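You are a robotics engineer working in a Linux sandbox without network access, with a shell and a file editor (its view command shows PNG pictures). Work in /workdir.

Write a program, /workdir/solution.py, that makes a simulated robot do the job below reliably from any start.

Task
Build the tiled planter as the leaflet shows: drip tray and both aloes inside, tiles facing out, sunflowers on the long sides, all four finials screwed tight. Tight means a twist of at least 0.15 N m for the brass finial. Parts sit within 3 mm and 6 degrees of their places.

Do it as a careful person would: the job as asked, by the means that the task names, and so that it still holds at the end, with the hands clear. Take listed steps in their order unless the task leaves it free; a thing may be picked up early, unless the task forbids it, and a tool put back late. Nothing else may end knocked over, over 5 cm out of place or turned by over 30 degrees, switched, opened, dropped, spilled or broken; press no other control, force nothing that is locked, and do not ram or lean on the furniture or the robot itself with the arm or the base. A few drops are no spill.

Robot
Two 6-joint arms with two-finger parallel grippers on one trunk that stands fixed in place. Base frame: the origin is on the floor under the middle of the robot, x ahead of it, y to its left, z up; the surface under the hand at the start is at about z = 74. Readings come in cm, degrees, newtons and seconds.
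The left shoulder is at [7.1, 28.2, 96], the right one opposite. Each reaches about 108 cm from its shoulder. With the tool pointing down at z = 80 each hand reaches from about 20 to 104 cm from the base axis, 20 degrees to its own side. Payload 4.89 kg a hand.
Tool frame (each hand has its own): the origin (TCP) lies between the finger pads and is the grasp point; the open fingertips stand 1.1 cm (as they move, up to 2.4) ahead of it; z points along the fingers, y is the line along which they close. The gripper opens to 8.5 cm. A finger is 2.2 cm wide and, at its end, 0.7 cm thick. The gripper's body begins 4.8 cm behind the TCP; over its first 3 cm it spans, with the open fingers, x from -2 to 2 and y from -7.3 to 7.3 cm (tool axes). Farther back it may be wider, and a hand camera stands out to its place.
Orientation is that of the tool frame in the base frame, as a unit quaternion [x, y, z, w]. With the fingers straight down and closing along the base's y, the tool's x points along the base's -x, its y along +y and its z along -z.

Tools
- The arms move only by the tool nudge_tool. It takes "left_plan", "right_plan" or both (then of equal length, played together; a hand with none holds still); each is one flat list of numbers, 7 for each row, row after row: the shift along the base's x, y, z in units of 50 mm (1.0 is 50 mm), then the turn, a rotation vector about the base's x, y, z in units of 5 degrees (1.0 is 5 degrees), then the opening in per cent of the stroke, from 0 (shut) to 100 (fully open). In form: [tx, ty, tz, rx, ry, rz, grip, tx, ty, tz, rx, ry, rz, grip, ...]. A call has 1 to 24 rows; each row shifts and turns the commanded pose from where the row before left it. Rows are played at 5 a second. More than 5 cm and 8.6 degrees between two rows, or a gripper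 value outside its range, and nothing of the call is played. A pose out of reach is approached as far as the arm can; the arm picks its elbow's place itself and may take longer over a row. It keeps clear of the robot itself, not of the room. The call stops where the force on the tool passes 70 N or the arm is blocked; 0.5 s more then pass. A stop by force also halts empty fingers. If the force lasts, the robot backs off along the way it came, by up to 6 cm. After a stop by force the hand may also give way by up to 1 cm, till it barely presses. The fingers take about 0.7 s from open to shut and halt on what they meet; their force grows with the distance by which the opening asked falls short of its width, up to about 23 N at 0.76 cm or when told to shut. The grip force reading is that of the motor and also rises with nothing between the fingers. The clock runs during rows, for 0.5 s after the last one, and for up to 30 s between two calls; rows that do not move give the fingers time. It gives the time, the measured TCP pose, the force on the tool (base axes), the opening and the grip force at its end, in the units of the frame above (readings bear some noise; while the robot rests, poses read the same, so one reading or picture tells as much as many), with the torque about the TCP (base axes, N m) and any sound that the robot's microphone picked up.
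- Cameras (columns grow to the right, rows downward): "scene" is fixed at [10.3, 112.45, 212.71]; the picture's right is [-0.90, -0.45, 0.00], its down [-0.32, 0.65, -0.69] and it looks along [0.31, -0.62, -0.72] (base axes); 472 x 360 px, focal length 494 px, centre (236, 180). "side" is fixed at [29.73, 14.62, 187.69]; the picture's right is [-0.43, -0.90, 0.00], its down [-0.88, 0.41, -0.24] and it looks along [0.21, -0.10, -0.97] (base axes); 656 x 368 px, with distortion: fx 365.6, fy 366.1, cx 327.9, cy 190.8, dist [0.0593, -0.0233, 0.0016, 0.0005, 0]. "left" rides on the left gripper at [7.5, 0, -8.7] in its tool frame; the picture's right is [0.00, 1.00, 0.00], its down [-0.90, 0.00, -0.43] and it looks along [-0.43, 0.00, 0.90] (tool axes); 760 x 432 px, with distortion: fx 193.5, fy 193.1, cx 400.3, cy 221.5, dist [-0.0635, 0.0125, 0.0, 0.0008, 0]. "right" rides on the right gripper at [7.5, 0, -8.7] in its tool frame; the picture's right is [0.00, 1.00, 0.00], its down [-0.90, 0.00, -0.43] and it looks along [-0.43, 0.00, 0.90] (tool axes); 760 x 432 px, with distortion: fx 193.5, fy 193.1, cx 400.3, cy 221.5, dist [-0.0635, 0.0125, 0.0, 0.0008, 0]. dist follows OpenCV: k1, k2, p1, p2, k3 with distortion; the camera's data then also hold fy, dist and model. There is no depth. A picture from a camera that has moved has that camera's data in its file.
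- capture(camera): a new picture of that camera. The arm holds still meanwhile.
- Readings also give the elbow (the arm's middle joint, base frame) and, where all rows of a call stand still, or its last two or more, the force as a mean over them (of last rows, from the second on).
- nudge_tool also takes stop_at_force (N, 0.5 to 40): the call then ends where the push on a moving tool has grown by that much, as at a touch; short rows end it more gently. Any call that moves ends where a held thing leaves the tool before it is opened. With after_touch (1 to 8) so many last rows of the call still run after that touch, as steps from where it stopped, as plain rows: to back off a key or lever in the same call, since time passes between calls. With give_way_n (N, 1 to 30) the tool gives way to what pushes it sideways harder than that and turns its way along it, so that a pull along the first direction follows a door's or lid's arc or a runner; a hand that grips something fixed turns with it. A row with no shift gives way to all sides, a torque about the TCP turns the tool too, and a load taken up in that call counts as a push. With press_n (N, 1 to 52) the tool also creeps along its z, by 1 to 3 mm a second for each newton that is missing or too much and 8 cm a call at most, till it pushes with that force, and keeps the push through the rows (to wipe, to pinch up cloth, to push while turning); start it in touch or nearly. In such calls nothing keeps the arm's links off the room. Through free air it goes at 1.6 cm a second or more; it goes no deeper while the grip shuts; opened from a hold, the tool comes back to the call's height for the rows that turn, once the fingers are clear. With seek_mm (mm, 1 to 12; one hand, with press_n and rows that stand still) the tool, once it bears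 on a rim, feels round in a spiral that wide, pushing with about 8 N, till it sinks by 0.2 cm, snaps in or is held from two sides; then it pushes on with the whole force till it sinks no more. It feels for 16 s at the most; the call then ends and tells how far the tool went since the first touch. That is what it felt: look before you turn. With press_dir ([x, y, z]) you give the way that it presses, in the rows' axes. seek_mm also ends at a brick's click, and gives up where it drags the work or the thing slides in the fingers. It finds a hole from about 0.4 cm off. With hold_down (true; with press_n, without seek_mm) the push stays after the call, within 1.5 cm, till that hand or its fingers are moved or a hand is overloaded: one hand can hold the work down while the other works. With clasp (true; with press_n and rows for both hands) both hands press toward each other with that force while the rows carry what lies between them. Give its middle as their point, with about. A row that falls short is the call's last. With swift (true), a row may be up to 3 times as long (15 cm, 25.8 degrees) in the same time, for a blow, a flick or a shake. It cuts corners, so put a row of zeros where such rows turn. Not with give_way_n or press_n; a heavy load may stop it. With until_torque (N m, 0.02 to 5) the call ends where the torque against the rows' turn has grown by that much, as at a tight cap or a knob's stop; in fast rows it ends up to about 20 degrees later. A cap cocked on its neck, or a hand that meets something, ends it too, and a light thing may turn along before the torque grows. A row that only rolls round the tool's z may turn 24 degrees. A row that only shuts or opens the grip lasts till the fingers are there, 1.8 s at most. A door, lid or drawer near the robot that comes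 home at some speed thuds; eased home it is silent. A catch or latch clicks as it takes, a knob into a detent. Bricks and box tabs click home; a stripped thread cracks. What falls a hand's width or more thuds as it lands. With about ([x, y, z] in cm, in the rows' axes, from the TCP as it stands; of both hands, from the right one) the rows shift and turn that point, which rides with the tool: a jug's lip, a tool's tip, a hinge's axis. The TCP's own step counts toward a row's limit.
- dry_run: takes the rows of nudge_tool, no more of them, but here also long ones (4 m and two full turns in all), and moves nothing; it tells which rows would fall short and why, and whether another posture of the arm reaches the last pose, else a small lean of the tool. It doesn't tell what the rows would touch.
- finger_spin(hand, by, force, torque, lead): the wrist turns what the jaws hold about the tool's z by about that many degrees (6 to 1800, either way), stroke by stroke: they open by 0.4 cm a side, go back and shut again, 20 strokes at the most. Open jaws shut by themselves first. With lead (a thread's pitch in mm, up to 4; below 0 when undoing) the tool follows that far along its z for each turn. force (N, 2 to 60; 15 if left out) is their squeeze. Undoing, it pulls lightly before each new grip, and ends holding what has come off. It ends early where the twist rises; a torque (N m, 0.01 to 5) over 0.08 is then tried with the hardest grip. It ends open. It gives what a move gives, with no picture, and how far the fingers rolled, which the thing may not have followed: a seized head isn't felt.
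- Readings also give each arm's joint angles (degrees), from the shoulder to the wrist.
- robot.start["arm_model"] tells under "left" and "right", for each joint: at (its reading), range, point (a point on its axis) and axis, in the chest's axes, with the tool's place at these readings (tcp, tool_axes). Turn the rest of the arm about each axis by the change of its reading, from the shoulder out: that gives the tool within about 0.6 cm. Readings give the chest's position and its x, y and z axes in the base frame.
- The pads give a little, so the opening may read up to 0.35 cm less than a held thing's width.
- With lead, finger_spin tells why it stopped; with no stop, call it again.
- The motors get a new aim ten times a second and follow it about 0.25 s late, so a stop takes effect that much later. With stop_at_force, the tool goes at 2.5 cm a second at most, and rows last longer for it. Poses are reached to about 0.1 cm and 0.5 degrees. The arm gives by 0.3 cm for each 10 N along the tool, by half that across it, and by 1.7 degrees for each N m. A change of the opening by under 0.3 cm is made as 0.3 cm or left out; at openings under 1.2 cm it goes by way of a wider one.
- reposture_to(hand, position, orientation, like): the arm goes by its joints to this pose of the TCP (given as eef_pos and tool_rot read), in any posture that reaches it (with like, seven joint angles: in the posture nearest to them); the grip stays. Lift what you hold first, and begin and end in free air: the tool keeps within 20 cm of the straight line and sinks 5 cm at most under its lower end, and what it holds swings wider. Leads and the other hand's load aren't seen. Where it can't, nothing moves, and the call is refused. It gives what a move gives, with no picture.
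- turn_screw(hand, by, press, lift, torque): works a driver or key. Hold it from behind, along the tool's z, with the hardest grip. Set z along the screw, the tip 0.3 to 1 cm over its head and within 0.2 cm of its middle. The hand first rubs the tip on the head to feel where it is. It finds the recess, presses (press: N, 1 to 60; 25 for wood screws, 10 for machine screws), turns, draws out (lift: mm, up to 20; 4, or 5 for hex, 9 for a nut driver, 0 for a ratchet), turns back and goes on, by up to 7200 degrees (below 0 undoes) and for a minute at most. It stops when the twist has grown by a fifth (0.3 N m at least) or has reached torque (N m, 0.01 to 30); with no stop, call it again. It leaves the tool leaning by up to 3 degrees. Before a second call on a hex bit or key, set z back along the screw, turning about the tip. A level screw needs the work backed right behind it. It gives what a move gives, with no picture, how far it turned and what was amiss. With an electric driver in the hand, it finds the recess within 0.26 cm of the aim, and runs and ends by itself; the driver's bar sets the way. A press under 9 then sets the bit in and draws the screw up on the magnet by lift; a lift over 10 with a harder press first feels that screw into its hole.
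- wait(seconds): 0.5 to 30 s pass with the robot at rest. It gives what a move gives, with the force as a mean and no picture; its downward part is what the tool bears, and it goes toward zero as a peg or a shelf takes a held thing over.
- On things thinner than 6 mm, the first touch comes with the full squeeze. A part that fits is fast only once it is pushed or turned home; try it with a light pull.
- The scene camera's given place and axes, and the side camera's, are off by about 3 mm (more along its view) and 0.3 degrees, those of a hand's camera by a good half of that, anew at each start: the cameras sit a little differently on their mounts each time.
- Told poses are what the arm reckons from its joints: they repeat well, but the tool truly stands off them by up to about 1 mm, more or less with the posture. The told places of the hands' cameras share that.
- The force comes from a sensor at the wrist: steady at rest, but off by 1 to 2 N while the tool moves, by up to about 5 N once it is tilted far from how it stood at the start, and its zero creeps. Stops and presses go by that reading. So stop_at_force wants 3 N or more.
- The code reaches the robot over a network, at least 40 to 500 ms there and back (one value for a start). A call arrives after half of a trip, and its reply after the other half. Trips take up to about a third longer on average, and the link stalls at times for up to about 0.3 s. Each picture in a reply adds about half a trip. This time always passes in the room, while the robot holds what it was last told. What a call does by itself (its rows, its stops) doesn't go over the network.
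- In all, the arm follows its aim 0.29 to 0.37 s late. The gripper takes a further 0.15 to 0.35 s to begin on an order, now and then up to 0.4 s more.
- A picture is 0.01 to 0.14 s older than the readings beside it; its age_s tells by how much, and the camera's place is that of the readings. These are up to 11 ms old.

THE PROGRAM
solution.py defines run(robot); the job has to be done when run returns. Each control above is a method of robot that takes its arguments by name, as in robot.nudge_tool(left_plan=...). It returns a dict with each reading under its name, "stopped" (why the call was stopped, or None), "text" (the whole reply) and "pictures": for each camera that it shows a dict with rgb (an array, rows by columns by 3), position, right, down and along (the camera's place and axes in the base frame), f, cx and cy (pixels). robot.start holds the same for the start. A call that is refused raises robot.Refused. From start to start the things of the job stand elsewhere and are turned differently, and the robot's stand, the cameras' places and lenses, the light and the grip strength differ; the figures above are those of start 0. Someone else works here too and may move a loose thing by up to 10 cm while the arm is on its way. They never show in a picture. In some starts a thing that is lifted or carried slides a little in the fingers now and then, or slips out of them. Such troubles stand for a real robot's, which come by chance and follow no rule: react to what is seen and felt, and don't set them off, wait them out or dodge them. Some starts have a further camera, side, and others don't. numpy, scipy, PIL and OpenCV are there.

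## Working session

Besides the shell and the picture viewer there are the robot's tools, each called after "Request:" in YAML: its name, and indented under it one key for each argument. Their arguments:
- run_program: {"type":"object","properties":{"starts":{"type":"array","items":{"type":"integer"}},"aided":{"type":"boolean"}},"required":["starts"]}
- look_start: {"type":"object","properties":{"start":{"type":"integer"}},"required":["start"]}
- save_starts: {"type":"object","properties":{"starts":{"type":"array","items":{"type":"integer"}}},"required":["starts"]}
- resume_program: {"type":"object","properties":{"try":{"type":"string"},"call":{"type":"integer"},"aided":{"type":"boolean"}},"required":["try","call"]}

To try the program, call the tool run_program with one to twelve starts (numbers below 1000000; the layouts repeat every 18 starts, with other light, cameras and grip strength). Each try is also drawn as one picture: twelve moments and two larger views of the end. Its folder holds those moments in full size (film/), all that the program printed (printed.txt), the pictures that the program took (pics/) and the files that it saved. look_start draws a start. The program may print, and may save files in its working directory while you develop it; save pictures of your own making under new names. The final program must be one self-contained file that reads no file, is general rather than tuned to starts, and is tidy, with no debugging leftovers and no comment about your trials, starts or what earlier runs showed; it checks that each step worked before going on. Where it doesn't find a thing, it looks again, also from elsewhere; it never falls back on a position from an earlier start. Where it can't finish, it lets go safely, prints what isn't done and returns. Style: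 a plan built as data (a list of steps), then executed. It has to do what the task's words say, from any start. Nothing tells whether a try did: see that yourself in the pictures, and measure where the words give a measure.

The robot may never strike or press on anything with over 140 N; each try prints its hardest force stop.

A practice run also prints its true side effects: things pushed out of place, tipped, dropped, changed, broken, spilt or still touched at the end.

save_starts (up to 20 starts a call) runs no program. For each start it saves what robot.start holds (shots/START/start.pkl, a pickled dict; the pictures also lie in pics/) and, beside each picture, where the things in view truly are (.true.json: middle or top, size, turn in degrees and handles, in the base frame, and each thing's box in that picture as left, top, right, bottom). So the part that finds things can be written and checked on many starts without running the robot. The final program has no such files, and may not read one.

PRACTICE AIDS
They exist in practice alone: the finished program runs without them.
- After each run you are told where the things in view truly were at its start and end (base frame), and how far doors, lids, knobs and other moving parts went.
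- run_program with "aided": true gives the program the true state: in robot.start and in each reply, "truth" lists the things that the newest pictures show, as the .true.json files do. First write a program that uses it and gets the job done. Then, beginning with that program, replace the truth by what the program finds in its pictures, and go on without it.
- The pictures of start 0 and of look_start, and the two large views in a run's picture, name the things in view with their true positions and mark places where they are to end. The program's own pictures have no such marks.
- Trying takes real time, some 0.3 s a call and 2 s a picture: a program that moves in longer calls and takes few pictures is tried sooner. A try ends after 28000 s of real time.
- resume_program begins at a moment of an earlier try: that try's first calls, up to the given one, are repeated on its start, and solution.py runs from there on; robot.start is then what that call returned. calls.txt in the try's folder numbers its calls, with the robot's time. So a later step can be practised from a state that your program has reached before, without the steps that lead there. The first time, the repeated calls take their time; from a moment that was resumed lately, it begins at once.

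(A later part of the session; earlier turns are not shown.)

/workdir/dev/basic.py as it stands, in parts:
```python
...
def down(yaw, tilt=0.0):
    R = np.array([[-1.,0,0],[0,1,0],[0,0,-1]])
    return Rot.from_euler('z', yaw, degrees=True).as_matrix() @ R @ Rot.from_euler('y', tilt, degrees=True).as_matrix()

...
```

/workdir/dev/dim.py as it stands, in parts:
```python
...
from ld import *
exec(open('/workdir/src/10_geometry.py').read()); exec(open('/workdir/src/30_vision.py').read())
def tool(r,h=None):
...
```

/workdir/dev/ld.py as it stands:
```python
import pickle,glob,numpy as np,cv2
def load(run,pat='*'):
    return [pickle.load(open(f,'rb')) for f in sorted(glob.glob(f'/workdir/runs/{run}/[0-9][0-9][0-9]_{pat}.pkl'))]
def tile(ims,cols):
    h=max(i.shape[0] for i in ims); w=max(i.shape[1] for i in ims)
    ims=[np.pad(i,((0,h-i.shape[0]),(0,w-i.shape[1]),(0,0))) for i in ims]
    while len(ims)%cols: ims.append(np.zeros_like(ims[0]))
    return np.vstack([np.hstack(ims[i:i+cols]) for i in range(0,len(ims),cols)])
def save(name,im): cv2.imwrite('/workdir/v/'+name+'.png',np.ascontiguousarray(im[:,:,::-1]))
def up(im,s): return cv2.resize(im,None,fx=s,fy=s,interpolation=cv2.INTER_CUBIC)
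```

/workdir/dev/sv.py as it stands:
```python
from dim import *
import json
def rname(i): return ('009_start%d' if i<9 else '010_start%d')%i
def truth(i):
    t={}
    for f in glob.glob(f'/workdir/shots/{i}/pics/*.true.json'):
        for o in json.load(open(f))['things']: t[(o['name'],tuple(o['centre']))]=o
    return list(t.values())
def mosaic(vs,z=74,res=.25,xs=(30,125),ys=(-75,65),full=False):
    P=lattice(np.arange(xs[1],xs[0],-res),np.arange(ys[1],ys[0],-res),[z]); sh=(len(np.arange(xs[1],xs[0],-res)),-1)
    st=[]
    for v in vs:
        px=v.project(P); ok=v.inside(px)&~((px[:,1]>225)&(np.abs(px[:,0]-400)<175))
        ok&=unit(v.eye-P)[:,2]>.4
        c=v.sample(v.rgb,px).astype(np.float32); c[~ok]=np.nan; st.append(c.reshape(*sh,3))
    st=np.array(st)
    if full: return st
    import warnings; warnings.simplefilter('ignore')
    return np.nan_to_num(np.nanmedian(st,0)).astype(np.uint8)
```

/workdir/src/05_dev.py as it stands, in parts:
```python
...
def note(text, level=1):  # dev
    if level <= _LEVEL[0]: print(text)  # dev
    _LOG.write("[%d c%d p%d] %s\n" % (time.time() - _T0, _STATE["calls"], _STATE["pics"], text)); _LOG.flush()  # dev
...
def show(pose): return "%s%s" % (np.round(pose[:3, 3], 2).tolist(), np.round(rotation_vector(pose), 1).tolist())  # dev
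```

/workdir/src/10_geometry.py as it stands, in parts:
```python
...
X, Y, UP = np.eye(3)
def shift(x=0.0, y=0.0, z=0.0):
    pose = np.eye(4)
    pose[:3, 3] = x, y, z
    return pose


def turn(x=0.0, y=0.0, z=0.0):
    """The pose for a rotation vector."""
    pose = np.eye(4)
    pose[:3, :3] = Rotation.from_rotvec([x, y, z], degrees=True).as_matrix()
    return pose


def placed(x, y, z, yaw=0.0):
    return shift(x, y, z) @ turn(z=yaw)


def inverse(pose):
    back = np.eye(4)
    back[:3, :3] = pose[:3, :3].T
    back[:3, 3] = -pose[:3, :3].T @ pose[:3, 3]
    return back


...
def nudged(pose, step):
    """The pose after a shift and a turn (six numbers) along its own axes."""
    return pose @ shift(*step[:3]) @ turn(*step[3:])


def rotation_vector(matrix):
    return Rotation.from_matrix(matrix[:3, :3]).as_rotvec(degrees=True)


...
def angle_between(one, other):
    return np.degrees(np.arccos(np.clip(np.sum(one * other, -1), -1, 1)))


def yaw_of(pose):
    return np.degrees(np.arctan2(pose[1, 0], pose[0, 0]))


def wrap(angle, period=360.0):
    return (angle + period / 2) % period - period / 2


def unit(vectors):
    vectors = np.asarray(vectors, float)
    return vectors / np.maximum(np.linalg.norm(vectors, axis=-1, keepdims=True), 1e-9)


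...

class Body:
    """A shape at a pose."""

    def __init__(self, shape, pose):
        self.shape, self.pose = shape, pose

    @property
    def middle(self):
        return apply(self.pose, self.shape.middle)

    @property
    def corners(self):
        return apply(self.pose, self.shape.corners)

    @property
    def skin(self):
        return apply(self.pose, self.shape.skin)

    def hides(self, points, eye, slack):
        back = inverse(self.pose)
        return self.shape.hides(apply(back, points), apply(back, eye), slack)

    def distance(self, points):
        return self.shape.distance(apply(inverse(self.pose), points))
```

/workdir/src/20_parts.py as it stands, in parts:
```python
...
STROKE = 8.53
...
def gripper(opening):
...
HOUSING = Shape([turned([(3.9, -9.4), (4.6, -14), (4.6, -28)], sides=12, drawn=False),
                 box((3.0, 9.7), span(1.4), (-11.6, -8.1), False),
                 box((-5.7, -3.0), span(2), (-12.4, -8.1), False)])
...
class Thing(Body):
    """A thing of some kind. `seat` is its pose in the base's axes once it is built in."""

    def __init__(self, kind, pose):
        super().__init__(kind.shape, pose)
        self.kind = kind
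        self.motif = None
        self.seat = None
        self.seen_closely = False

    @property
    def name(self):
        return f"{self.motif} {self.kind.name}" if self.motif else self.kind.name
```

```bash
cd /workdir && cat src/35_finding.py; cat dev/lib.py dev/f1.py dev/basic.py
```

```text
# ---------------------------------------------------------------------------------------------
# Finding things on the table
# ---------------------------------------------------------------------------------------------

# Ranges of brightness, redness and yellowness, relative to the table's wood.
COLOURS = {
    "wood": [((-0.8, 0.4), (-0.14, 0.2), (-0.14, 0.14))],
    "walnut": [((-3, -0.4), (-0.3, 0.14), (-0.4, 0.04))],
    "cream": [((0.2, 3), (-0.33, -0.07), (-0.29, -0.05))],
    "zinc": [((-0.7, 0.7), (-0.6, -0.28), (-0.6, -0.26))],
    "paper": [((0.1, 3), (-0.5, -0.18), (-0.5, -0.22))],
    "plant": [((-1.2, 0.4), (0.26, 2), (-0.1, 0.3)), ((-1.5, 0.3), (-2, -0.46), (-0.13, 0.25))],
    "brass": [((-1.2, 1.5), (-0.3, 0.3), (0.12, 2))],
    "sunflower": [((-1.2, 0.4), (-2, -0.45), (-0.25, 0.3))],
    "daisy": [((-1.0, 0.5), (-1.0, -0.1), (-2, -0.48))],
}
MOTIFS = "sunflower", "daisy"
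CELL = 0.3
GOOD_FIT, FAIR_FIT = 0.55, 0.4


def likeness(tints, colour):
    """From 0 to 1: how well tints match a colour."""
    softness = np.float32([0.2, 0.08, 0.08])
    return np.max([np.clip(0.5 + np.minimum(tints - low, high - tints) / softness, 0, 1).min(-1)
                   for low, high in (np.float32(ranges).T for ranges in COLOURS[colour])], axis=0)


def edge_field(images):
    """Edges as complex numbers: the doubled direction, with a length that saturates at 1."""
    slopes = [cv2.Sobel(image, cv2.CV_32F, 0, 1) + 1j * cv2.Sobel(image, cv2.CV_32F, 1, 0)
              for image in images]
    return sum(slope ** 2 for slope in slopes) / (sum(abs(slope) ** 2 for slope in slopes) + 0.08)


def resting(x, y, yaw, stance):
    return placed(x, y, TABLE, yaw) @ stance.pose


def guesses(kind, stances, x, y, yaw):
    return [Thing(kind, resting(x, y, yaw + stance.period * k / stance.starts, stance))
            for stance in stances for k in range(stance.starts)]


def overlaps(thing, others):
    inner = thing.middle + 0.6 * (thing.skin[::3] - thing.middle)
    return any(np.mean(other.distance(inner) < 0) > 0.1 for other in neighbours(thing, others))


def level_axes(body):
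    """Axes like the room's, through the middle of a body."""
    return shift(*body.middle)


def best_views(body, views, count):
    def worth(view):
        shown = view.shows(view.project(body.skin[::7])).mean()
        return shown ** 2 / np.linalg.norm(view.eye - body.middle)
    return [view for view in sorted(views, key=worth, reverse=True)[:count] if worth(view) > 0]


def neighbours(body, bodies):
    return [other for other in bodies if other is not body and
            np.linalg.norm(other.middle - body.middle) < body.shape.radius + other.shape.radius + 14]


def fit_resting(body, views, others, spread=0.5, reach=(7, 3, 2), sway=0.0):
    """Fits a thing that rests on the table; `sway` allows for the arm's errors in height and tilt."""
    twist = min(np.degrees(spread / np.linalg.norm(np.ptp(body.corners, axis=0)[:2])) * 2.5, 20)
    freedom = Freedom([body], "pose", [spread, spread, sway, 2 * sway, 2 * sway, twist],
                      level_axes(body))
    steps = np.linspace(-1.5, 1.5, 9)
    search = np.zeros((len(steps) ** 2, freedom.size))
    search[:, :2] = lattice(steps, steps)
    return Fit([(body, view) for view in views], [freedom], neighbours(body, others), reach, search)


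def best_guess(trials, views, others):
    spread, reach = (1.5, (14, 7, 3)) if trials[0].kind is LEAFLET else (0.4, (6, 3, 2))
    scores = [fit_resting(thing, views, others, spread, reach).score for thing in trials]
    return max(scores), trials[np.argmax(scores)]


def rack_under(tiles):
    """The rack lies under the row of tiles, across them."""
    middles = np.array([tile.middle for tile in tiles])
    along = np.linalg.svd(middles[:, :2] - middles[:, :2].mean(0))[2][0]
    ends = middles[[np.argmin(middles[:, :2] @ along), np.argmax(middles[:, :2] @ along)]]
    return Thing(RACK, placed(*ends.mean(0)[:2], TABLE, np.degrees(np.arctan2(*along[::-1]))))


def read_motif(tile, views, others):
    """Names a tile's flower, and turns the tile's pose so that -y is the painted face."""
    face = lattice(np.linspace(-3.5, 3.5, 15), [-TILE_HALF_DEPTH], np.linspace(0.3, 7.3, 15))
    turns = np.eye(4), turn(z=180)
    shares, seen = np.zeros((2, len(MOTIFS))), np.zeros(2)
    for side, flip in enumerate(turns):
        points, normal = apply(tile.pose @ flip, face), -(tile.pose @ flip)[:3, 1]
        for view in views:
            pixels = view.project(points)
            shown = view.shows(pixels) & (unit(view.eye - points) @ normal > 0.2)
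            for other in neighbours(tile, others):
                shown[shown] = ~other.hides(points[shown], view.eye, -0.1)
            tints = view.sample(view.tints, pixels[shown])
            shares[side] += [likeness(tints, motif).sum() for motif in MOTIFS]
            seen[side] += shown.sum()
    shares /= seen[:, None] + 20
    side, motif = np.unravel_index(shares.argmax(), shares.shape)
    if shares.max() > 0.06:
        tile.motif = MOTIFS[motif]
    else:
        side = seen.argmin()
    tile.pose = tile.pose @ turns[side]


class Board:
    """A part of the table as seen from above, pieced together from several views."""

    def __init__(self, views, xs, ys):
        self.views = views
        self.xs, self.ys = np.arange(*xs, CELL), np.arange(*ys, CELL)
        self.size = len(self.xs), len(self.ys)

    def layer(self, height, cue, masks):
        """The mean over the views of a cue at a height, and the views' total weight."""
        points = lattice(self.xs, self.ys, [TABLE + height]).astype(np.float32)
        total, weights = 0.0, 0.0
        for view, mask in zip(self.views, masks):
            sight = view.eye - points
            steep = sight[:, 2] / np.linalg.norm(sight, axis=1)
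            near = steep > 0.38
            pixels = np.full((len(points), 2), -9.0)
            pixels[near] = view.project(points[near])
            weight = (view.shows(pixels, mask) * steep ** 2).reshape(self.size)
            tints = view.sample(view.tints, pixels).reshape(*self.size, 3)
            if cue == "edges":
                weight = cv2.erode(weight, np.ones((3, 3)))
                total = total + weight * edge_field(cv2.split(tints))
            else:
                total = total + weight * likeness(tints, cue)
            weights = weights + weight
        return total / (weights + 0.1), weights

    @staticmethod
    def stencil(kind, stance, height, yaw):
        """What the cue should look like around the thing's place, at one height."""
        count = int((kind.shape.radius + 3) / CELL)
        steps = np.arange(-count, count + 1) * CELL
        points = apply(inverse(turn(z=yaw) @ stance.pose), lattice(steps, steps, [height]))
        inside = (kind.shape.distance(points) < 0).reshape(len(steps), -1).astype(np.float32)
        if stance.cue == "edges":
            field = edge_field([cv2.GaussianBlur(inside, (0, 0), 0.7)])
            return field / abs(field).sum()
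        around = cv2.dilate(inside, np.ones((9, 9))) - cv2.dilate(inside, np.ones((3, 3)))
        return inside / inside.sum() - 0.6 * around / around.sum()

    def peaks(self, kind, stance, masks, count):
        """The likeliest places of a kind in a stance, as (evidence, x, y, yaw)."""
        layers = [self.layer(height, stance.cue, masks)[0] for height in stance.heights]
        margin = int((kind.shape.radius + 3) / CELL)
        padded = [fft.next_fast_len(n + margin) for n in self.size]
        spectra = [fft.fft2(layer.astype(np.complex64), padded) for layer in layers]
        pitch = min(15, 40 / kind.shape.radius + 1.5)
        yaws = np.arange(0, stance.period, pitch) if stance.period and stance.starts == 1 else [0]
        best, best_yaw = np.full(self.size, -1.0), np.zeros(self.size)
        for yaw in yaws:
            product = sum(spectrum * fft.fft2(self.stencil(kind, stance, height, yaw), padded).conj()
                          for spectrum, height in zip(spectra, stance.heights))
            score = np.roll(fft.ifft2(product).real, margin, (0, 1))[:self.size[0], :self.size[1]]
            best_yaw[score > best] = yaw
            best = np.maximum(best, score)
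        best /= len(layers)
        i, j = np.nonzero((best == ndimage.maximum_filter(best, 11)) & (best > 0.1))
        return sorted(zip(best[i, j], self.xs[i], self.ys[j], best_yaw[i, j]), reverse=True)[:count]

    def find(self, kind, count, known, stances):
        """Up to `count` things of a kind that aren't among the known ones, the surest first."""
        masks = [view.screened | view.cover(known) for view in self.views]
        candidates = []
        for stance in stances:
            for evidence, x, y, yaw in self.peaks(kind, stance, masks, count + 5):
                trials = guesses(kind, [stance], x, y, yaw)
                score, thing = best_guess(trials, best_views(trials[0], self.views, 4), known)
                candidates.append((score + evidence, score, thing))
        found = []
        for _, score, thing in sorted(candidates, key=lambda candidate: -candidate[0]):
            note(f"   {kind.name} {score:.2f} {_ - score:.2f} {thing.middle.round(1)}", 2)  # dev
            if len(found) < count and score > FAIR_FIT and not overlaps(thing, known + found):
                found.append(thing)
        for tile in found if kind is TILE else ():
            read_motif(tile, self.views, known + found)
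        return found


class Tabletop:
    """Where the table's top is bare or bears known things, and what else stands at its back."""

    CLUTTER_HEIGHT = 12.0

    def __init__(self, board, known):
        self.origin = np.array([board.xs[0], board.ys[0]])
        masks = [view.screened | view.cover(known) for view in board.views]
        wood, weights = board.layer(0.0, "wood", masks)
        spots = lattice(board.xs, board.ys, [TABLE + 0.5])
        under = np.zeros(len(spots), bool)
        for thing in known:
            near = np.linalg.norm(spots - thing.middle, axis=1) < thing.shape.radius + 5
            under[near] |= thing.distance(spots[near]) < 2.0
        seen = (weights > 0.25) & ~under.reshape(board.size)
        top = ndimage.binary_opening((wood > 0.4) | ~seen, iterations=2)
        patches, _ = ndimage.label(top)
        top = patches == np.bincount(patches[top & seen]).argmax()
        top = ndimage.binary_fill_holes(top & (ndimage.distance_transform_edt(~seen) < 8 / CELL))
        self.depth = ndimage.distance_transform_edt(np.pad(top, 1))[1:-1, 1:-1] * CELL
        rows, columns = np.nonzero(top & seen)
        self.right_end = board.ys[int(np.percentile(columns, 0.2))]
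        other = ndimage.binary_opening(seen & (wood < 0.25), iterations=4)
        other[:int(np.percentile(rows, 0.5) + 40 / CELL)] = False
        feet = spots[other.ravel()][::17]
        self.clutter = np.vstack([feet + UP * z for z in np.arange(0, self.CLUTTER_HEIGHT, 2.0)])

    def room(self, points):
        """How far points are from the edge of the top."""
        cells = (np.moveaxis(points[..., :2], -1, 0).reshape(2, -1) - self.origin[:, None]) / CELL
        return ndimage.map_coordinates(self.depth, cells, order=0).reshape(points.shape[:-1])


import sys,time,glob,json; sys.path.insert(0,'/workdir/dev')
from ld import *
for _f in sorted(glob.glob('/workdir/src/*.py')): exec(compile(open(_f).read(),_f,'exec'))
def tool(r,h=None):
    h=h or r['cam']; T=shift(*r['read'][h+'_eef_pos']); T[:3,:3]=Rotation.from_quat(r['read'][h+'_tool_rot']).as_matrix(); return T
def views(run,pat,mount=None):
    vs=[]
    for r in load(run,pat):
        v=View(r['pic'],mount,[Body(gripper(round(r['read'][r['cam']+'_opening'],1)),tool(r))]); v.cam=r['cam']; vs.append(v)
    return vs
def rname(i): return ('009_start%d' if i<9 else '010_start%d')%i
def truth(i):
    t={}
    for f in glob.glob(f'/workdir/shots/{i}/pics/*.true.json'):
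        for o in json.load(open(f))['things']: t[(o['name'],tuple(o['centre']))]=o
    return list(t.values())
def draw(v,bodies,S=4,pad=15,others=(),crop=True):
    tr=[Trace(b,v,2,[o for o in others if o is not b]) for b in bodies]; px=np.vstack([t.pixels for t in tr])
    if not len(px): return np.zeros((8,8,3),np.uint8)
    lo=np.maximum(px.min(0)-pad,0).astype(int); hi=(px.max(0)+pad).astype(int)
    if not crop: lo=np.array([0,0]); hi=np.array([760,432])
    im=up(v.rgb[lo[1]:hi[1],lo[0]:hi[0]],S)
    for p in px: cv2.circle(im,tuple(np.round(((p-lo+.5)*S-.5)*8).astype(int)),5,(0,255,255),-1,cv2.LINE_AA,3)
    return im
from lib import *
ims=[]
for i in map(int,sys.argv[1:]):
    vs=views(rname(i),'sv'); B=Board(vs,(34,122),(-78,64)); known=[]; T=truth(i); t=time.time(); out=[]
    for kind,n in INVENTORY:
        f=B.find(kind,n,known,kind.stances[:1]); known+=f
        if kind is TILE: known.append(rack_under(f))
        e=[]
        for th in f:
            os=[o for o in T if kind.name in o['name'].split()[-1]]
            if not os: e.append('%.0f,%.0f,%.0f'%(*th.middle[:2],yaw_of(th.pose))); continue
            o=min(os,key=lambda o:np.linalg.norm(np.array(o['centre'][:2])-th.middle[:2])); d=np.linalg.norm(np.array(o['centre'][:2])-th.middle[:2])
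            dy=wrap(yaw_of(th.pose)-o['yaw'],{'post':90,'tile':360,'aloe':1e-3}.get(kind.name,180))
            if d>.5 or abs(dy)>8 or (kind is TILE and th.motif!=o['name'].split()[0]): e.append('BAD%.1f/%.0f/%s'%(d,dy,th.motif))
        if len(f)<n or e: out.append('%s %d/%d %s'%(kind.name,len(f),n,' '.join(e)))
    top=Tabletop(B,known)
    print(i,'%.0fs'%(time.time()-t),'end %.1f'%top.right_end,'; '.join(out))
    im=np.dstack([np.clip(top.depth*30+60*(top.depth>0),0,200)]*3).astype(np.uint8)
    for P,c in [(top.clutter,(255,0,0))]+[(th.skin,(0,0,255)) for th in known]:
        ij=np.round((P[:,:2]-top.origin)/CELL).astype(int); ij=ij[(ij>=0).all(1)&(ij<B.size).all(1)]; im[ij[:,0],ij[:,1]]=c
    ims.append(im[::-1,::-1])
    pickle.dump(([(th.kind.name,th.pose,th.motif) for th in known],top.__dict__),open(f'/workdir/dev/world{i}.pkl','wb'))
save('a',tile(ims,3))
import numpy as np, time, os, sys, pickle
from scipy.spatial.transform import Rotation as Rot
import cv2

def down(yaw, tilt=0.0):
    R = np.array([[-1.,0,0],[0,1,0],[0,0,-1]])
    return Rot.from_euler('z', yaw, degrees=True).as_matrix() @ R @ Rot.from_euler('y', tilt, degrees=True).as_matrix()

class B:
    def __init__(s, r):
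        s.r=r; s.last=r.start; s.n=0; s.g={'left':100,'right':100}; s.shots=[]
    def pose(s,h):
        return np.array(s.last[h+'_eef_pos']), Rot.from_quat(s.last[h+'_tool_rot']).as_matrix()
    def say(s,h,tag=''):
        l=s.last
        print(tag,h,l['time'],l[h+'_eef_pos'],l[h+'_tool_rot'],'F',l[h+'_ft_force'],'M',l[h+'_moment'],'o',l[h+'_opening'],l[h+'_gripper_force'],l['stopped'])
    def go(s,h,p,R=None,g=None,hold=0,step=4,quiet=True,**k):
        if g is not None: s.g[h]=g
        p0,R0=s.pose(h)
        if R is None: R=R0
        d=np.array(p)-p0; w=Rot.from_matrix(R@R0.T).as_rotvec(degrees=True)
        n=int(max(1,np.ceil(np.linalg.norm(d)/step),np.ceil(np.linalg.norm(w)/8)))
        rows=[list(d/n/5)+list(w/n/5)+[s.g[h]]]*n+[[0]*6+[s.g[h]]]*hold
        while rows:
            s.last=s.r.nudge_tool(**{h+'_plan':[float(x) for r in rows[:24] for x in r]},**k); rows=rows[24:]
            if s.last['stopped']: break
        if not quiet or s.last['stopped']: s.say(h,'go')
    def rel(s,h,d,n=1,hold=0,g=None,w=(0,0,0),**k):
        if g is not None: s.g[h]=g
        rows=[list(np.array(d)/n/5)+list(np.array(w)/n/5)+[s.g[h]]]*n+[[0]*6+[s.g[h]]]*hold
        s.last=s.r.nudge_tool(**{h+'_plan':[float(x) for r in rows for x in r]},**k); s.say(h,'rel%s'%(list(d),))
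    def grip(s,h,g,hold=1): s.rel(h,(0,0,0),g=g,hold=hold)
    def wait(s,h,t=0.5):
        s.last=s.r.wait(seconds=t); s.say(h,'wait')
    def shot(s,cam,name):
        r=s.r.capture(camera=cam); p=r['pictures'][cam]
        rec={'name':name,'cam':cam,'pic':p,'read':{k:v for k,v in s.last.items() if k not in('pictures','text')},'truth':r.get('truth')}
        pickle.dump(rec,open(f'{s.n:03d}_{name}.pkl','wb')); s.n+=1
        return r

def TR(ax,deg): return Rot.from_rotvec(np.array(ax,float)*deg,degrees=True).as_matrix()
class C(B):
    """tracks the commanded pose"""
    def __init__(s,r):
        B.__init__(s,r); s.aim={h:list(s.pose(h)) for h in('left','right')}
    def to(s,h,p=None,R=None,g=None,hold=1,step=4,quiet=True,**k):
        if g is not None: s.g[h]=g
        p0,R0=s.aim[h]; R=R0 if R is None else R; p=p0 if p is None else np.array(p,float)
        d=p-p0; w=Rot.from_matrix(R@R0.T).as_rotvec(degrees=True)
        n=int(max(1,np.ceil(np.linalg.norm(d)/step),np.ceil(np.linalg.norm(w)/8)))
        rows=[list(d/n/5)+list(w/n/5)+[s.g[h]]]*n+[[0]*6+[s.g[h]]]*hold
        while rows:
            s.last=s.r.nudge_tool(**{h+'_plan':[float(x) for r in rows[:24] for x in r]},**k); rows=rows[24:]
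            if s.last['stopped']: break
        pm,Rm=s.pose(h)
        if s.last['stopped'] or k.get('press_n'): s.aim[h]=[pm,R]
        elif np.linalg.norm(pm-p)<.25 and np.linalg.norm(s.last[h+'_ft_force'])<8: s.aim[h]=[p+.35*(pm-p),R]
        else: s.aim[h]=[p,R]
        if not quiet or s.last['stopped']: s.say(h,'to%s'%np.round(p,2))
    def fine(s,h,p,R=None):
        for i in range(4):
            s.to(h,p,R)
            if np.linalg.norm((s.pose(h)[0]-p)[:2])<.04: break
    def dz(s,h,dz,**k): s.to(h,s.aim[h][0]+[0,0,dz],**{'quiet':False,**k})
    def sync(s,h): s.aim[h]=list(s.pose(h))
    def say(s,h,tag=''):
        l=s.last
        print(tag,l['time'],l[h+'_eef_pos'],'F',l[h+'_ft_force'],'M',l[h+'_moment'],'o',l[h+'_opening'],l[h+'_gripper_force'],(l['stopped'] or '')[:60],[x for x in l['text'].split('\n') if not x.startswith(('left_','right_','chest','time','stop','left joints','right joints'))])
```

View /workdir/start0/pics/000_scene.png

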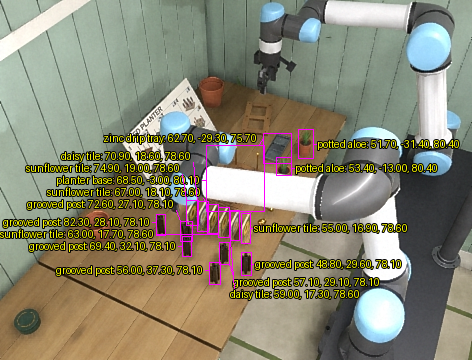

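```bash
cd /workdir && cat dev/ld.py; cat solution.py; ls runs/009_start2 runs/009_start2/pics | head -60; python3 -c "
import pickle
s=pickle.load(open('shots/0/start.pkl','rb'))
print(s.keys()); import json; print(json.dumps(s['arm_model']['left']))
"
```

```text
import pickle,glob,numpy as np,cv2
def load(run,pat='*'):
    return [pickle.load(open(f,'rb')) for f in sorted(glob.glob(f'/workdir/runs/{run}/[0-9][0-9][0-9]_{pat}.pkl'))]
def tile(ims,cols):
    h=max(i.shape[0] for i in ims); w=max(i.shape[1] for i in ims)
    ims=[np.pad(i,((0,h-i.shape[0]),(0,w-i.shape[1]),(0,0))) for i in ims]
    while len(ims)%cols: ims.append(np.zeros_like(ims[0]))
    return np.vstack([np.hstack(ims[i:i+cols]) for i in range(0,len(ims),cols)])
def save(name,im): cv2.imwrite('/workdir/v/'+name+'.png',np.ascontiguousarray(im[:,:,::-1]))
def up(im,s): return cv2.resize(im,None,fx=s,fy=s,interpolation=cv2.INTER_CUBIC)
import sys; sys.path.insert(0,'/workdir/dev')
from basic import *
def run(robot):
    b=C(robot)
    pickle.dump(robot.start,open('start.pkl','wb'))
    b.to('right',[62,-32,106])
    for h,s in(('left',1),('right',-1)):
        for x,y,yaw,t in((58,34,0,0),(58,18,0,0),(58,3,0,0),(74,3,0,-15),(74,18,0,-15),(74,34,0,-15),(70,30,60,0)):
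            b.to(h,[x,s*min(y,32 if s<0 else 99),104],down(s*yaw,t)); b.shot(h,'sv')
        b.to(h,[62,s*32,106],down(0))
runs/009_start2:
000_sv.pkl
001_sv.pkl
002_sv.pkl
003_sv.pkl
004_sv.pkl
005_sv.pkl
006_sv.pkl
007_sv.pkl
008_sv.pkl
009_sv.pkl
010_sv.pkl
011_sv.pkl
012_sv.pkl
013_sv.pkl
calls.txt
film
film.png
pics
printed.txt
solution.py
start.pkl

runs/009_start2/pics:
000_left.json
000_left.png
000_right.json
000_right.png
000_scene.json
000_scene.png
000_side.json
000_side.png
003_left.json
003_left.png
006_left.json
006_left.png
008_left.json
008_left.png
010_left.json
010_left.png
013_left.json
013_left.png
015_left.json
015_left.png
018_left.json
018_left.png
021_right.json
021_right.png
024_right.json
024_right.png
026_right.json
026_right.png
028_right.json
028_right.png
031_right.json
031_right.png
033_right.json
033_right.png
036_right.json
036_right.png
dict_keys(['stopped', 'text', 'time', 'left_eef_pos', 'left_tool_rot', 'left_ft_force', 'left_moment', 'left_opening', 'left_gripper_force', 'left_joint angles', 'left_elbow', 'right_eef_pos', 'right_tool_rot', 'right_ft_force', 'right_moment', 'right_opening', 'right_gripper_force', 'right_joint angles', 'right_elbow', 'chest position', 'chest axes', 'pictures', 'arm_model'])
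{"at": [-4.64, 16.39, 0.0, 85.3, 101.7, 89.99, -4.65], "range": [[-170.0, 170.0], [-95.0, 112.0], [0.0, 0.0], [2.0, 164.0], [-66.0, 273.0], [-170.0, 170.0], [-175.0, 175.0]], "point": [[6.0, 42.0, 0.0], [7.12, 28.25, 0.0], [7.12, 28.25, 0.0], [18.01, 42.27, 40.77], [56.27, 45.38, 32.83], [57.3, 32.72, 32.83], [67.27, 33.52, 22.83]], "axis": [[0.0, 0.0, -1.0], [-0.0809, 0.9967, 0.0], [0.0, 0.0, 0.0], [-0.0809, 0.9967, 0.0], [0.0809, -0.9967, 0.0], [0.9967, 0.0809, 0.0002], [-0.0002, 0.0002, 1.0]], "slides": [false, false, false, false, false, false, false], "tcp": [67.27, 33.52, 8.63], "tool_axes": [[-1.0, 0.0003, -0.0002], [0.0003, 1.0, -0.0002], [0.0002, -0.0002, -1.0]]}
```

```bash
cd /workdir && head -12 runs/009_start2/calls.txt; grep -h -i "stop" runs/00[3-8]_start0/printed.txt | cut -c1-330 | head -12; grep -h "sank\|twist\|rolled" runs/00[4-8]_start0/printed.txt | cut -c1-600 | head; cat dev/c1.py
```

```text
1 2.2 s nudge_tool
2 4.1 s nudge_tool
3 4.3 s capture
4 6.3 s nudge_tool
5 6.5 s capture
6 8.5 s nudge_tool
7 8.7 s capture
8 10.9 s nudge_tool
9 11.1 s capture
10 13.1 s nudge_tool
11 13.3 s capture
12 15.3 s nudge_tool
go right 166.3 [52.06, -52.02, 110.06] [0.127, 0.992, 0.0, 0.002] F [0.0, -0.6, 0.6] M [0.09, -0.01, 0.01] o 8.53 0.1 stopped in row 14 (right hand): the arm was blocked (forearm on something outside); the commanded pose is now the measured one
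stops so far: 1
rel[0, 0, -2.5] left 93.3 [71.0, -2.88, 83.88] [-0.464, 0.886, -0.005, 0.001] F [-0.2, -0.4, -6.1] M [0.2, 0.16, -0.01] o 0.59 22.3 stopped in row 9 (left hand): the force on the tool changed by as much as was asked; the commanded pose now lies on the row's line, as far along as the tool got
to[68.6  -2.98 78.68] 17.2 [68.64, -2.98, 79.48] F [0.3, 0.4, 1.1] M [-0.06, 0.09, 0.0] o 0.41 19.7 stopped in row 9 (right hand): the force on the tool changed []
to[ 53.38 -12.98  80.83] 29.4 [53.36, -12.98, 81.98] F [0.1, -0.1, 0.9] M [0.0, 0.05, 0.01] o 7.67 0.2 stopped in row 13 (right hand): the force on the tool change []
to[68.6   1.6  81.81] 45.8 [68.63, 1.57, 84.63] F [0.5, -0.1, 0.9] M [-0.01, 0.1, 0.0] o 4.0 22.5 stopped in row 4 (right hand): the force on the tool changed []
to[ 51.69 -31.4   80.83] 57.8 [51.69, -31.41, 81.95] F [1.1, -0.7, -0.1] M [0.1, 0.14, 0.02] o 7.72 0.0 stopped in row 13 (right hand): the force on the tool change []
to[68.59 -7.6  81.78] 71.2 [68.58, -7.59, 84.59] F [0.3, -0.4, 0.2] M [0.05, 0.1, 0.02] o 4.21 21.9 stopped in row 3 (right hand): the force on the tool changed []
to[64.01  6.17 83.9 ] 99.3 [64.0, 6.11, 84.14] F [-0.3, -0.3, 0.7] M [-0.01, -0.06, 0.0] o 2.4 22.7 stopped in row 24 (left hand): the force on the tool changed []
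to[73.17  6.17 83.91] 128.8 [73.12, 6.18, 84.17] F [0.2, 0.1, 0.1] M [-0.02, -0.02, -0.01] o 2.4 23.2 stopped in row 24 (left hand): the force on the tool changed []
to[64.01 -2.97 83.9 ] 155.5 [64.06, -3.0, 84.17] F [-0.1, -0.1, 0.6] M [-0.02, -0.06, 0.0] o 2.4 22.6 stopped in row 24 (left hand): the force on the tool changed []
to[73.17 -2.99 83.89] 177.4 [73.21, -2.94, 84.14] F [0.0, -0.4, 1.2] M [0.04, -0.04, 0.01] o 2.4 22.4 stopped in row 24 (left hand): the force on the tool changed []
to[ 68.62 -12.17  92.  ] 428.0 [68.63, -12.28, 85.41] F [-0.7, 0.1, 0.7] M [0.0, -0.02, 0.01] o 0.68 23.1 stopped in row 4 (left hand): it sank and bears again, or is ['the left tool went since the first touch: [0.07, -0.09, -6.56]']
to[68.58 -3.04 88.46] 465.9 [68.7, -3.07, 86.91] F [0.6, 0.8, -0.2] M [-0.05, 0.07, -0.01] o 2.19 23.2 stopped in row 4 (right hand): it sank and bears again, or i ['the right tool went since the first touch: [0.09, -0.07, -1.06]']
to[ 64.06 -12.15  88.99] 527.6 [63.93, -12.21, 88.47] F [2.0, -0.6, 0.5] M [0.1, 0.27, 0.02] o 2.48 22.4 stopped in row 4 (right hand): it sank and bears again, or i ['the right tool went since the first touch: [-0.12, -0.05, -0.52]']
spin 586.7 [63.96, -12.2, 88.27] F [0.3, 0.3, -0.3] M [-0.05, 0.04, -0.01] o 3.83 0.1  ['fingers rolled: 720.0', 'strokes: 6']
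fingers rolled: 720.0
spin 640.3 [63.94, -12.18, 87.95] F [1.2, 0.4, 0.2] M [-0.08, 0.18, -0.01] o 3.81 0.1  ['fingers rolled: 720.0', 'strokes: 6']
fingers rolled: 720.0
spin 693.1 [63.94, -12.18, 87.72] F [1.2, -0.3, 0.8] M [0.04, 0.18, -0.01] o 3.81 0.0  ['fingers rolled: 720.0', 'strokes: 6']
fingers rolled: 720.0
spin 708.6 [63.95, -12.2, 87.71] F [0.8, 0.0, 0.2] M [-0.02, 0.13, -0.02] o 3.75 0.0 the twist at the wrist rose to the torque asked for ['fingers rolled: 28.0', 'strokes: 2']
from sv import *
import collections
S=collections.defaultdict(list)
for i in range(18):
    T=truth(i)
    for v in views(rname(i),'sv'):
        P=lattice(np.arange(58,85,1.),np.arange(-50,50,1.),[74]); px=v.project(P); ok=v.inside(px)&~((px[:,1]>225)&(np.abs(px[:,0]-400)<175))&(unit(v.eye-P)[:,2]>.5)
        t=v.sample(v.tones,px)[ok]; ref=np.median(t,0); S['ref'].append(ref[None]); S['table'].append(t[::10]-ref)
        for o in T:
            c=o['centre']; n=o['name']
            L={'grooved post':{'post':[[0,0,z] for z in(1,3,5,7)]},'potted aloe':{'pot':[[0,0,z] for z in(1,2,3)],'leaf':[[0,0,9]]},'zinc drip tray':{'tray':[[x,0,1] for x in(-5,-3,3,5)]},'planter base':{'base':[[x,y,1.8] for x in(-5,0,5) for y in(-2,2)]}}.get(n,{'tiletop':[[x,0,8.4] for x in(-2,0,2)],n:[[x,-.34,z] for x in(-1.8,1.8) for z in (5.5,6.5)]})
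            for k,p in L.items():
                P=apply(placed(c[0]+.05,c[1]+.05*np.sign(c[1]),74,o['yaw']),p); px=v.project(P); ok=v.inside(px)&~((px[:,1]>225)&(np.abs(px[:,0]-400)<175))&(unit(v.eye-P)[:,2]>.5)
                if ok.any(): S[k].append(v.sample(v.tones,px)[ok]-ref)
for k,x in S.items():
    x=np.vstack(x); print(k.ljust(15),*[np.percentile(x[:,c],[3,15,50,85,97]).round(2) for c in range(3)])
```

```bash
cd /workdir && python3 - <<'E'
import re
p='src/10_geometry.py'; s=open(p).read()
s=s.replace('''class Body:
    """A shape at a pose."""

    def __init__(self, shape, pose):
        self.shape, self.pose = shape, pose

''','''class Body:
    """A shape at a pose. With a `carrier` (anything with a pose) it rides on that."""

    def __init__(self, shape, pose, carrier=None):
        self.shape, self.offset, self.carrier = shape, pose, carrier

    @property
    def pose(self):
        return self.offset if self.carrier is None else self.carrier.pose @ self.offset

    @pose.setter
    def pose(self, pose):
        self.offset = pose if self.carrier is None else inverse(self.carrier.pose) @ pose

    def ride(self, carrier):
        pose = self.pose
        self.carrier = carrier
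        self.pose = pose

''')
open(p,'w').write(s)
p='src/20_parts.py'; s=open(p).read()
s=s.replace('''    """A thing of some kind. `seat` is its pose in the base's axes once it is built in."""
''','''    """A thing of some kind. Once it is built in, `seat` is the place in the base that it fills."""
''')
open(p,'w').write(s)
E
cat > src/40_arm.py <<'E'
# ---------------------------------------------------------------------------------------------
# The arms
# ---------------------------------------------------------------------------------------------

UPPER_ARM, FOREARM, WRIST_OFFSET, WRIST, HAND = 42.5, 39.2, 13.33, 10.0, 24.2
MAX_STRETCH, MAX_ROLL = 80.7, 168.0
LINK_RADIUS = 5.0
DOWN = turn(y=180)
ROW_SHIFT, ROW_TURN, ROWS_PER_CALL = 3.5, 8.0, 24


class Setback(Exception):
    """A step has gone wrong in a way that a new attempt may mend."""


def pointing(x, y, z, yaw=0.0, lean=0.0):
    """A tool pose with the fingers down; a positive lean lays the camera's side on top."""
    return placed(x, y, z, yaw) @ DOWN @ turn(y=-lean)


def lean_of(poses):
    return angle_between(poses[..., :3, 2], -UP)


def yaw_and_tilt(pose):
    """Splits a tool's attitude into a turn about the vertical and one about the tool's x and y."""
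    below = -pose[2, :3]
    tilt = unit(np.cross(below, UP)) * angle_between(below, UP)
    return yaw_of(pose @ turn(*-tilt) @ DOWN), tilt


class Posture:
    """How an arm stands, elbow up, for each of some tool poses."""

    def __init__(self, shoulder, poses):
        poses = np.reshape(poses, (-1, 4, 4))
        along = poses[:, :3, 2]
        wrist = poses[:, :3, 3] - HAND * along - shoulder
        aside = np.arcsin(np.minimum(WRIST_OFFSET / np.hypot(*wrist.T[:2]), 1))
        heading = np.arctan2(wrist[:, 1], wrist[:, 0]) + np.sign(shoulder[1]) * aside
        self.ahead = np.c_[np.cos(heading), np.sin(heading), 0 * heading]
        axis = unit(np.cross(along, np.cross(UP, self.ahead)))
        pivot = wrist - WRIST * axis
        far, high = np.sum(pivot * self.ahead, 1), pivot[:, 2]
        self.stretch = np.hypot(far, high)
        bend = (UPPER_ARM ** 2 + self.stretch ** 2 - FOREARM ** 2) / (2 * UPPER_ARM * self.stretch)
        rise = np.arctan2(high, far) + np.arccos(np.clip(bend, -1, 1))
        elbow = UPPER_ARM * (np.cos(rise)[:, None] * self.ahead + np.sin(rise)[:, None] * UP)
        cuff = far[:, None] * self.ahead + high[:, None] * UP
        self.roll = np.degrees(np.arctan2(np.sum(np.cross(axis, poses[:, :3, 0]) * along, 1),
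                                          -np.sum(axis * poses[:, :3, 0], 1)))
        joints = wrist - 3 * along, wrist, pivot + 5 * axis, pivot, cuff, elbow
        self.links = shoulder + np.concatenate(
            [np.linspace(a, b, 4, axis=1) for a, b in zip(joints, joints[1:])], axis=1)
        self.possible = (self.stretch < MAX_STRETCH) & (abs(self.roll) < MAX_ROLL) & (far > 18)


class Link:
    """The line to the robot, with its latest readings."""

    def __init__(self, robot):
        self.robot, self.readings = robot, robot.start

    def call(self, control, **arguments):
        try:
            reply = getattr(self.robot, control)(**arguments)
        except self.robot.Refused as refusal:
            raise Setback(f"the robot refused a call ({refusal})") from None
        _STATE["calls"] += 1  # dev
        _STATE["truth"] = reply.get("truth") or _STATE.get("truth")  # dev
        self.readings = {**self.readings, **reply}
        return reply


class Arm:
    """One arm. `aim` is the pose last commanded, and `mount` corrects its camera's told pose."""

    def __init__(self, link, name):
        self.link, self.name = link, name
        start = link.robot.start
        self.shoulder = np.add(start["chest position"], start["arm_model"][name]["point"][0])
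        self.side = np.sign(self.shoulder[1])
        self.aim, self.grip = self.pose, self.opening
        self.mount = np.eye(4)
        self.load = None

    def reading(self, name):
        return np.array(self.link.readings[f"{self.name}_{name}"])

    @property
    def pose(self):
        pose = shift(*self.reading("eef_pos"))
        pose[:3, :3] = Rotation.from_quat(self.reading("tool_rot")).as_matrix()
        return pose

    @property
    def opening(self):
        return float(np.clip(self.reading("opening"), 0, STROKE))

    @property
    def bodies(self):
        return [Body(gripper(round(self.opening, 1)), self.pose), Body(HOUSING, self.pose)]

    def posture(self, poses):
        return Posture(self.shoulder, poses)

    def path(self, start, goal, step=ROW_SHIFT):
        """Poses from start to goal. The tilt changes evenly, so a load isn't tipped on the way."""
        (yaw, tilt), (end_yaw, end_tilt) = yaw_and_tilt(start), yaw_and_tilt(goal)
        roll = np.diff(self.posture([start, goal]).roll)[0]
        swing = roll + wrap(end_yaw - yaw - roll)
        way = goal[:3, 3] - start[:3, 3]
        turning = np.hypot(swing, np.linalg.norm(end_tilt - tilt))
        count = 1 + int(max(np.linalg.norm(way) / step, turning / (0.85 * ROW_TURN)))
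        return np.array([placed(*start[:3, 3] + share * way, yaw + share * swing) @ DOWN
                         @ turn(*tilt + share * (end_tilt - tilt))
                         for share in np.linspace(0, 1, count + 1)])

    def command(self, control, **arguments):
        """Runs a control, and returns why it was stopped, if it was."""
        stopped = self.link.call(control, **arguments)["stopped"]
        error = inverse(self.aim) @ self.pose
        error = np.r_[error[:3, 3], rotation_vector(error)]
        close = np.linalg.norm(error[:3]) < 0.25 and np.linalg.norm(error[3:]) < 0.8
        plain = control == "nudge_tool" and "press_n" not in arguments
        self.aim = nudged(self.aim, 0.35 * error) if close and plain and not stopped else self.pose
        note(f"    {self.name} {control} {[k for k in arguments if 'plan' not in k]} t{self.link.readings['time']} {show(self.pose)} o{self.opening} F{self.reading('ft_force').tolist()} M{self.reading('moment').tolist()} {stopped or ''} {[x for x in self.link.readings['text'].split(chr(10)) if not x.startswith(('left_', 'right_', 'chest', 'time', 'stop', 'left j', 'right j'))] or ''}", 3)  # dev
        return stopped

    def play(self, poses, **options):
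        """Runs through poses and rests for a row; returns why it was stopped, if it was."""
        poses = [*poses, poses[-1]]
        while poses:
            rows = []
            while poses and len(rows) < 7 * ROWS_PER_CALL:
                way = poses[0][:3, 3] - self.aim[:3, 3]
                twist = rotation_vector(poses[0] @ inverse(self.aim))
                excess = max(np.linalg.norm(way) / (1.3 * ROW_SHIFT), np.linalg.norm(twist) / ROW_TURN)
                if excess > 1:
                    way, twist = way / np.ceil(excess), twist / np.ceil(excess)
                else:
                    poses.pop(0)
                rows += [*way / 5, *twist / 5, 100 * self.grip / STROKE]
                place = self.aim[:3, 3] + way
                self.aim = turn(*twist) @ self.aim
                self.aim[:3, 3] = place
            stopped = self.command("nudge_tool", **{f"{self.name}_plan": list(map(float, rows))},
                                   **options)
            if stopped:
                return stopped
        return None

    def glide(self, goal, step=ROW_SHIFT, **options):
        return self.play(self.path(self.aim, goal, step)[1:], **options)

    def settle(self, goal):
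        """Goes to a pose close by, and takes up what is left of the way."""
        for _ in range(4):
            error = inverse(goal) @ self.pose
            if np.linalg.norm(error[:3, 3]) < 0.045 and np.linalg.norm(rotation_vector(error)) < 0.25:
                return
            self.glide(goal, 1.0)

    def set_grip(self, opening):
        self.grip = min(opening, STROKE)
        self.play([self.aim])

    def picture(self):
        _STATE["pics"] += 1  # dev
        return self.link.call("capture", camera=self.name)["pictures"][self.name]
E
cat > dev/build.py <<'E'
import glob,sys,re
final='final' in sys.argv
extra=[a for a in sys.argv[1:] if a.endswith('.py')]
parts=[]
for f in sorted(glob.glob('/workdir/src/*.py'))+extra:
    s=open(f).read()
    if final: s='\n'.join(l for l in s.split('\n') if not l.endswith('# dev'))
    if s.strip(): parts.append(s.strip('\n'))
open('/workdir/solution.py','w').write('\n\n\n'.join(parts)+'\n')
E
cat > dev/survey2.py <<'E'
def run(robot):
    link=Link(robot); arms=[Arm(link,n) for n in('left','right')]; n=0
    pickle.dump(robot.start,open('start.pkl','wb'))
    arms[1].glide(pointing(50,-36,106))
    for a in arms:
        s=a.side
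        for x,y,yaw in((54,36,0),(54,10,0),(68,10,0),(83,10,-90),(86,36,-90),(70,36,0)):
            g=pointing(x,s*y,104,s*yaw); a.glide(g)
            print(a.posture(g).roll.round(1),a.reading('joint angles')[-1],a.posture(g).stretch.round(1),show(a.pose)) if n in(3,9) else 0
            p=a.picture()
            pickle.dump({'cam':a.name,'pic':p,'read':{k:v for k,v in link.readings.items() if k not in('pictures','text')}},open(f'{n:03d}_sv.pkl','wb')); n+=1
        a.glide(pointing(50,40*s+4,106))
E
python3 dev/build.py dev/survey2.py; python3 - <<'E'
import sys; sys.path.insert(0,'/workdir/dev')
from lib import *
print(np.round(pointing(0,0,0,0,20),2)); 
from basic import down; print(np.round(down(0,-20),2))
P=Posture(np.array([6,42,96.]),[pointing(67.28,33.51,104.63),pointing(67.28,33.51,104.63,30)]); print(P.roll,P.stretch,P.links[0,-1])
E
```

```text
[[-0.94  0.    0.34  0.  ]
 [ 0.    1.    0.    0.  ]
 [-0.34  0.   -0.94  0.  ]
 [ 0.    0.    0.    1.  ]]
[[-0.94  0.    0.34]
 [ 0.    1.    0.  ]
 [-0.34  0.   -0.94]]
[-4.5551904 25.4448096] [60.15974745 60.15974745] [ 17.98545222  42.95489298 136.76379662]
```

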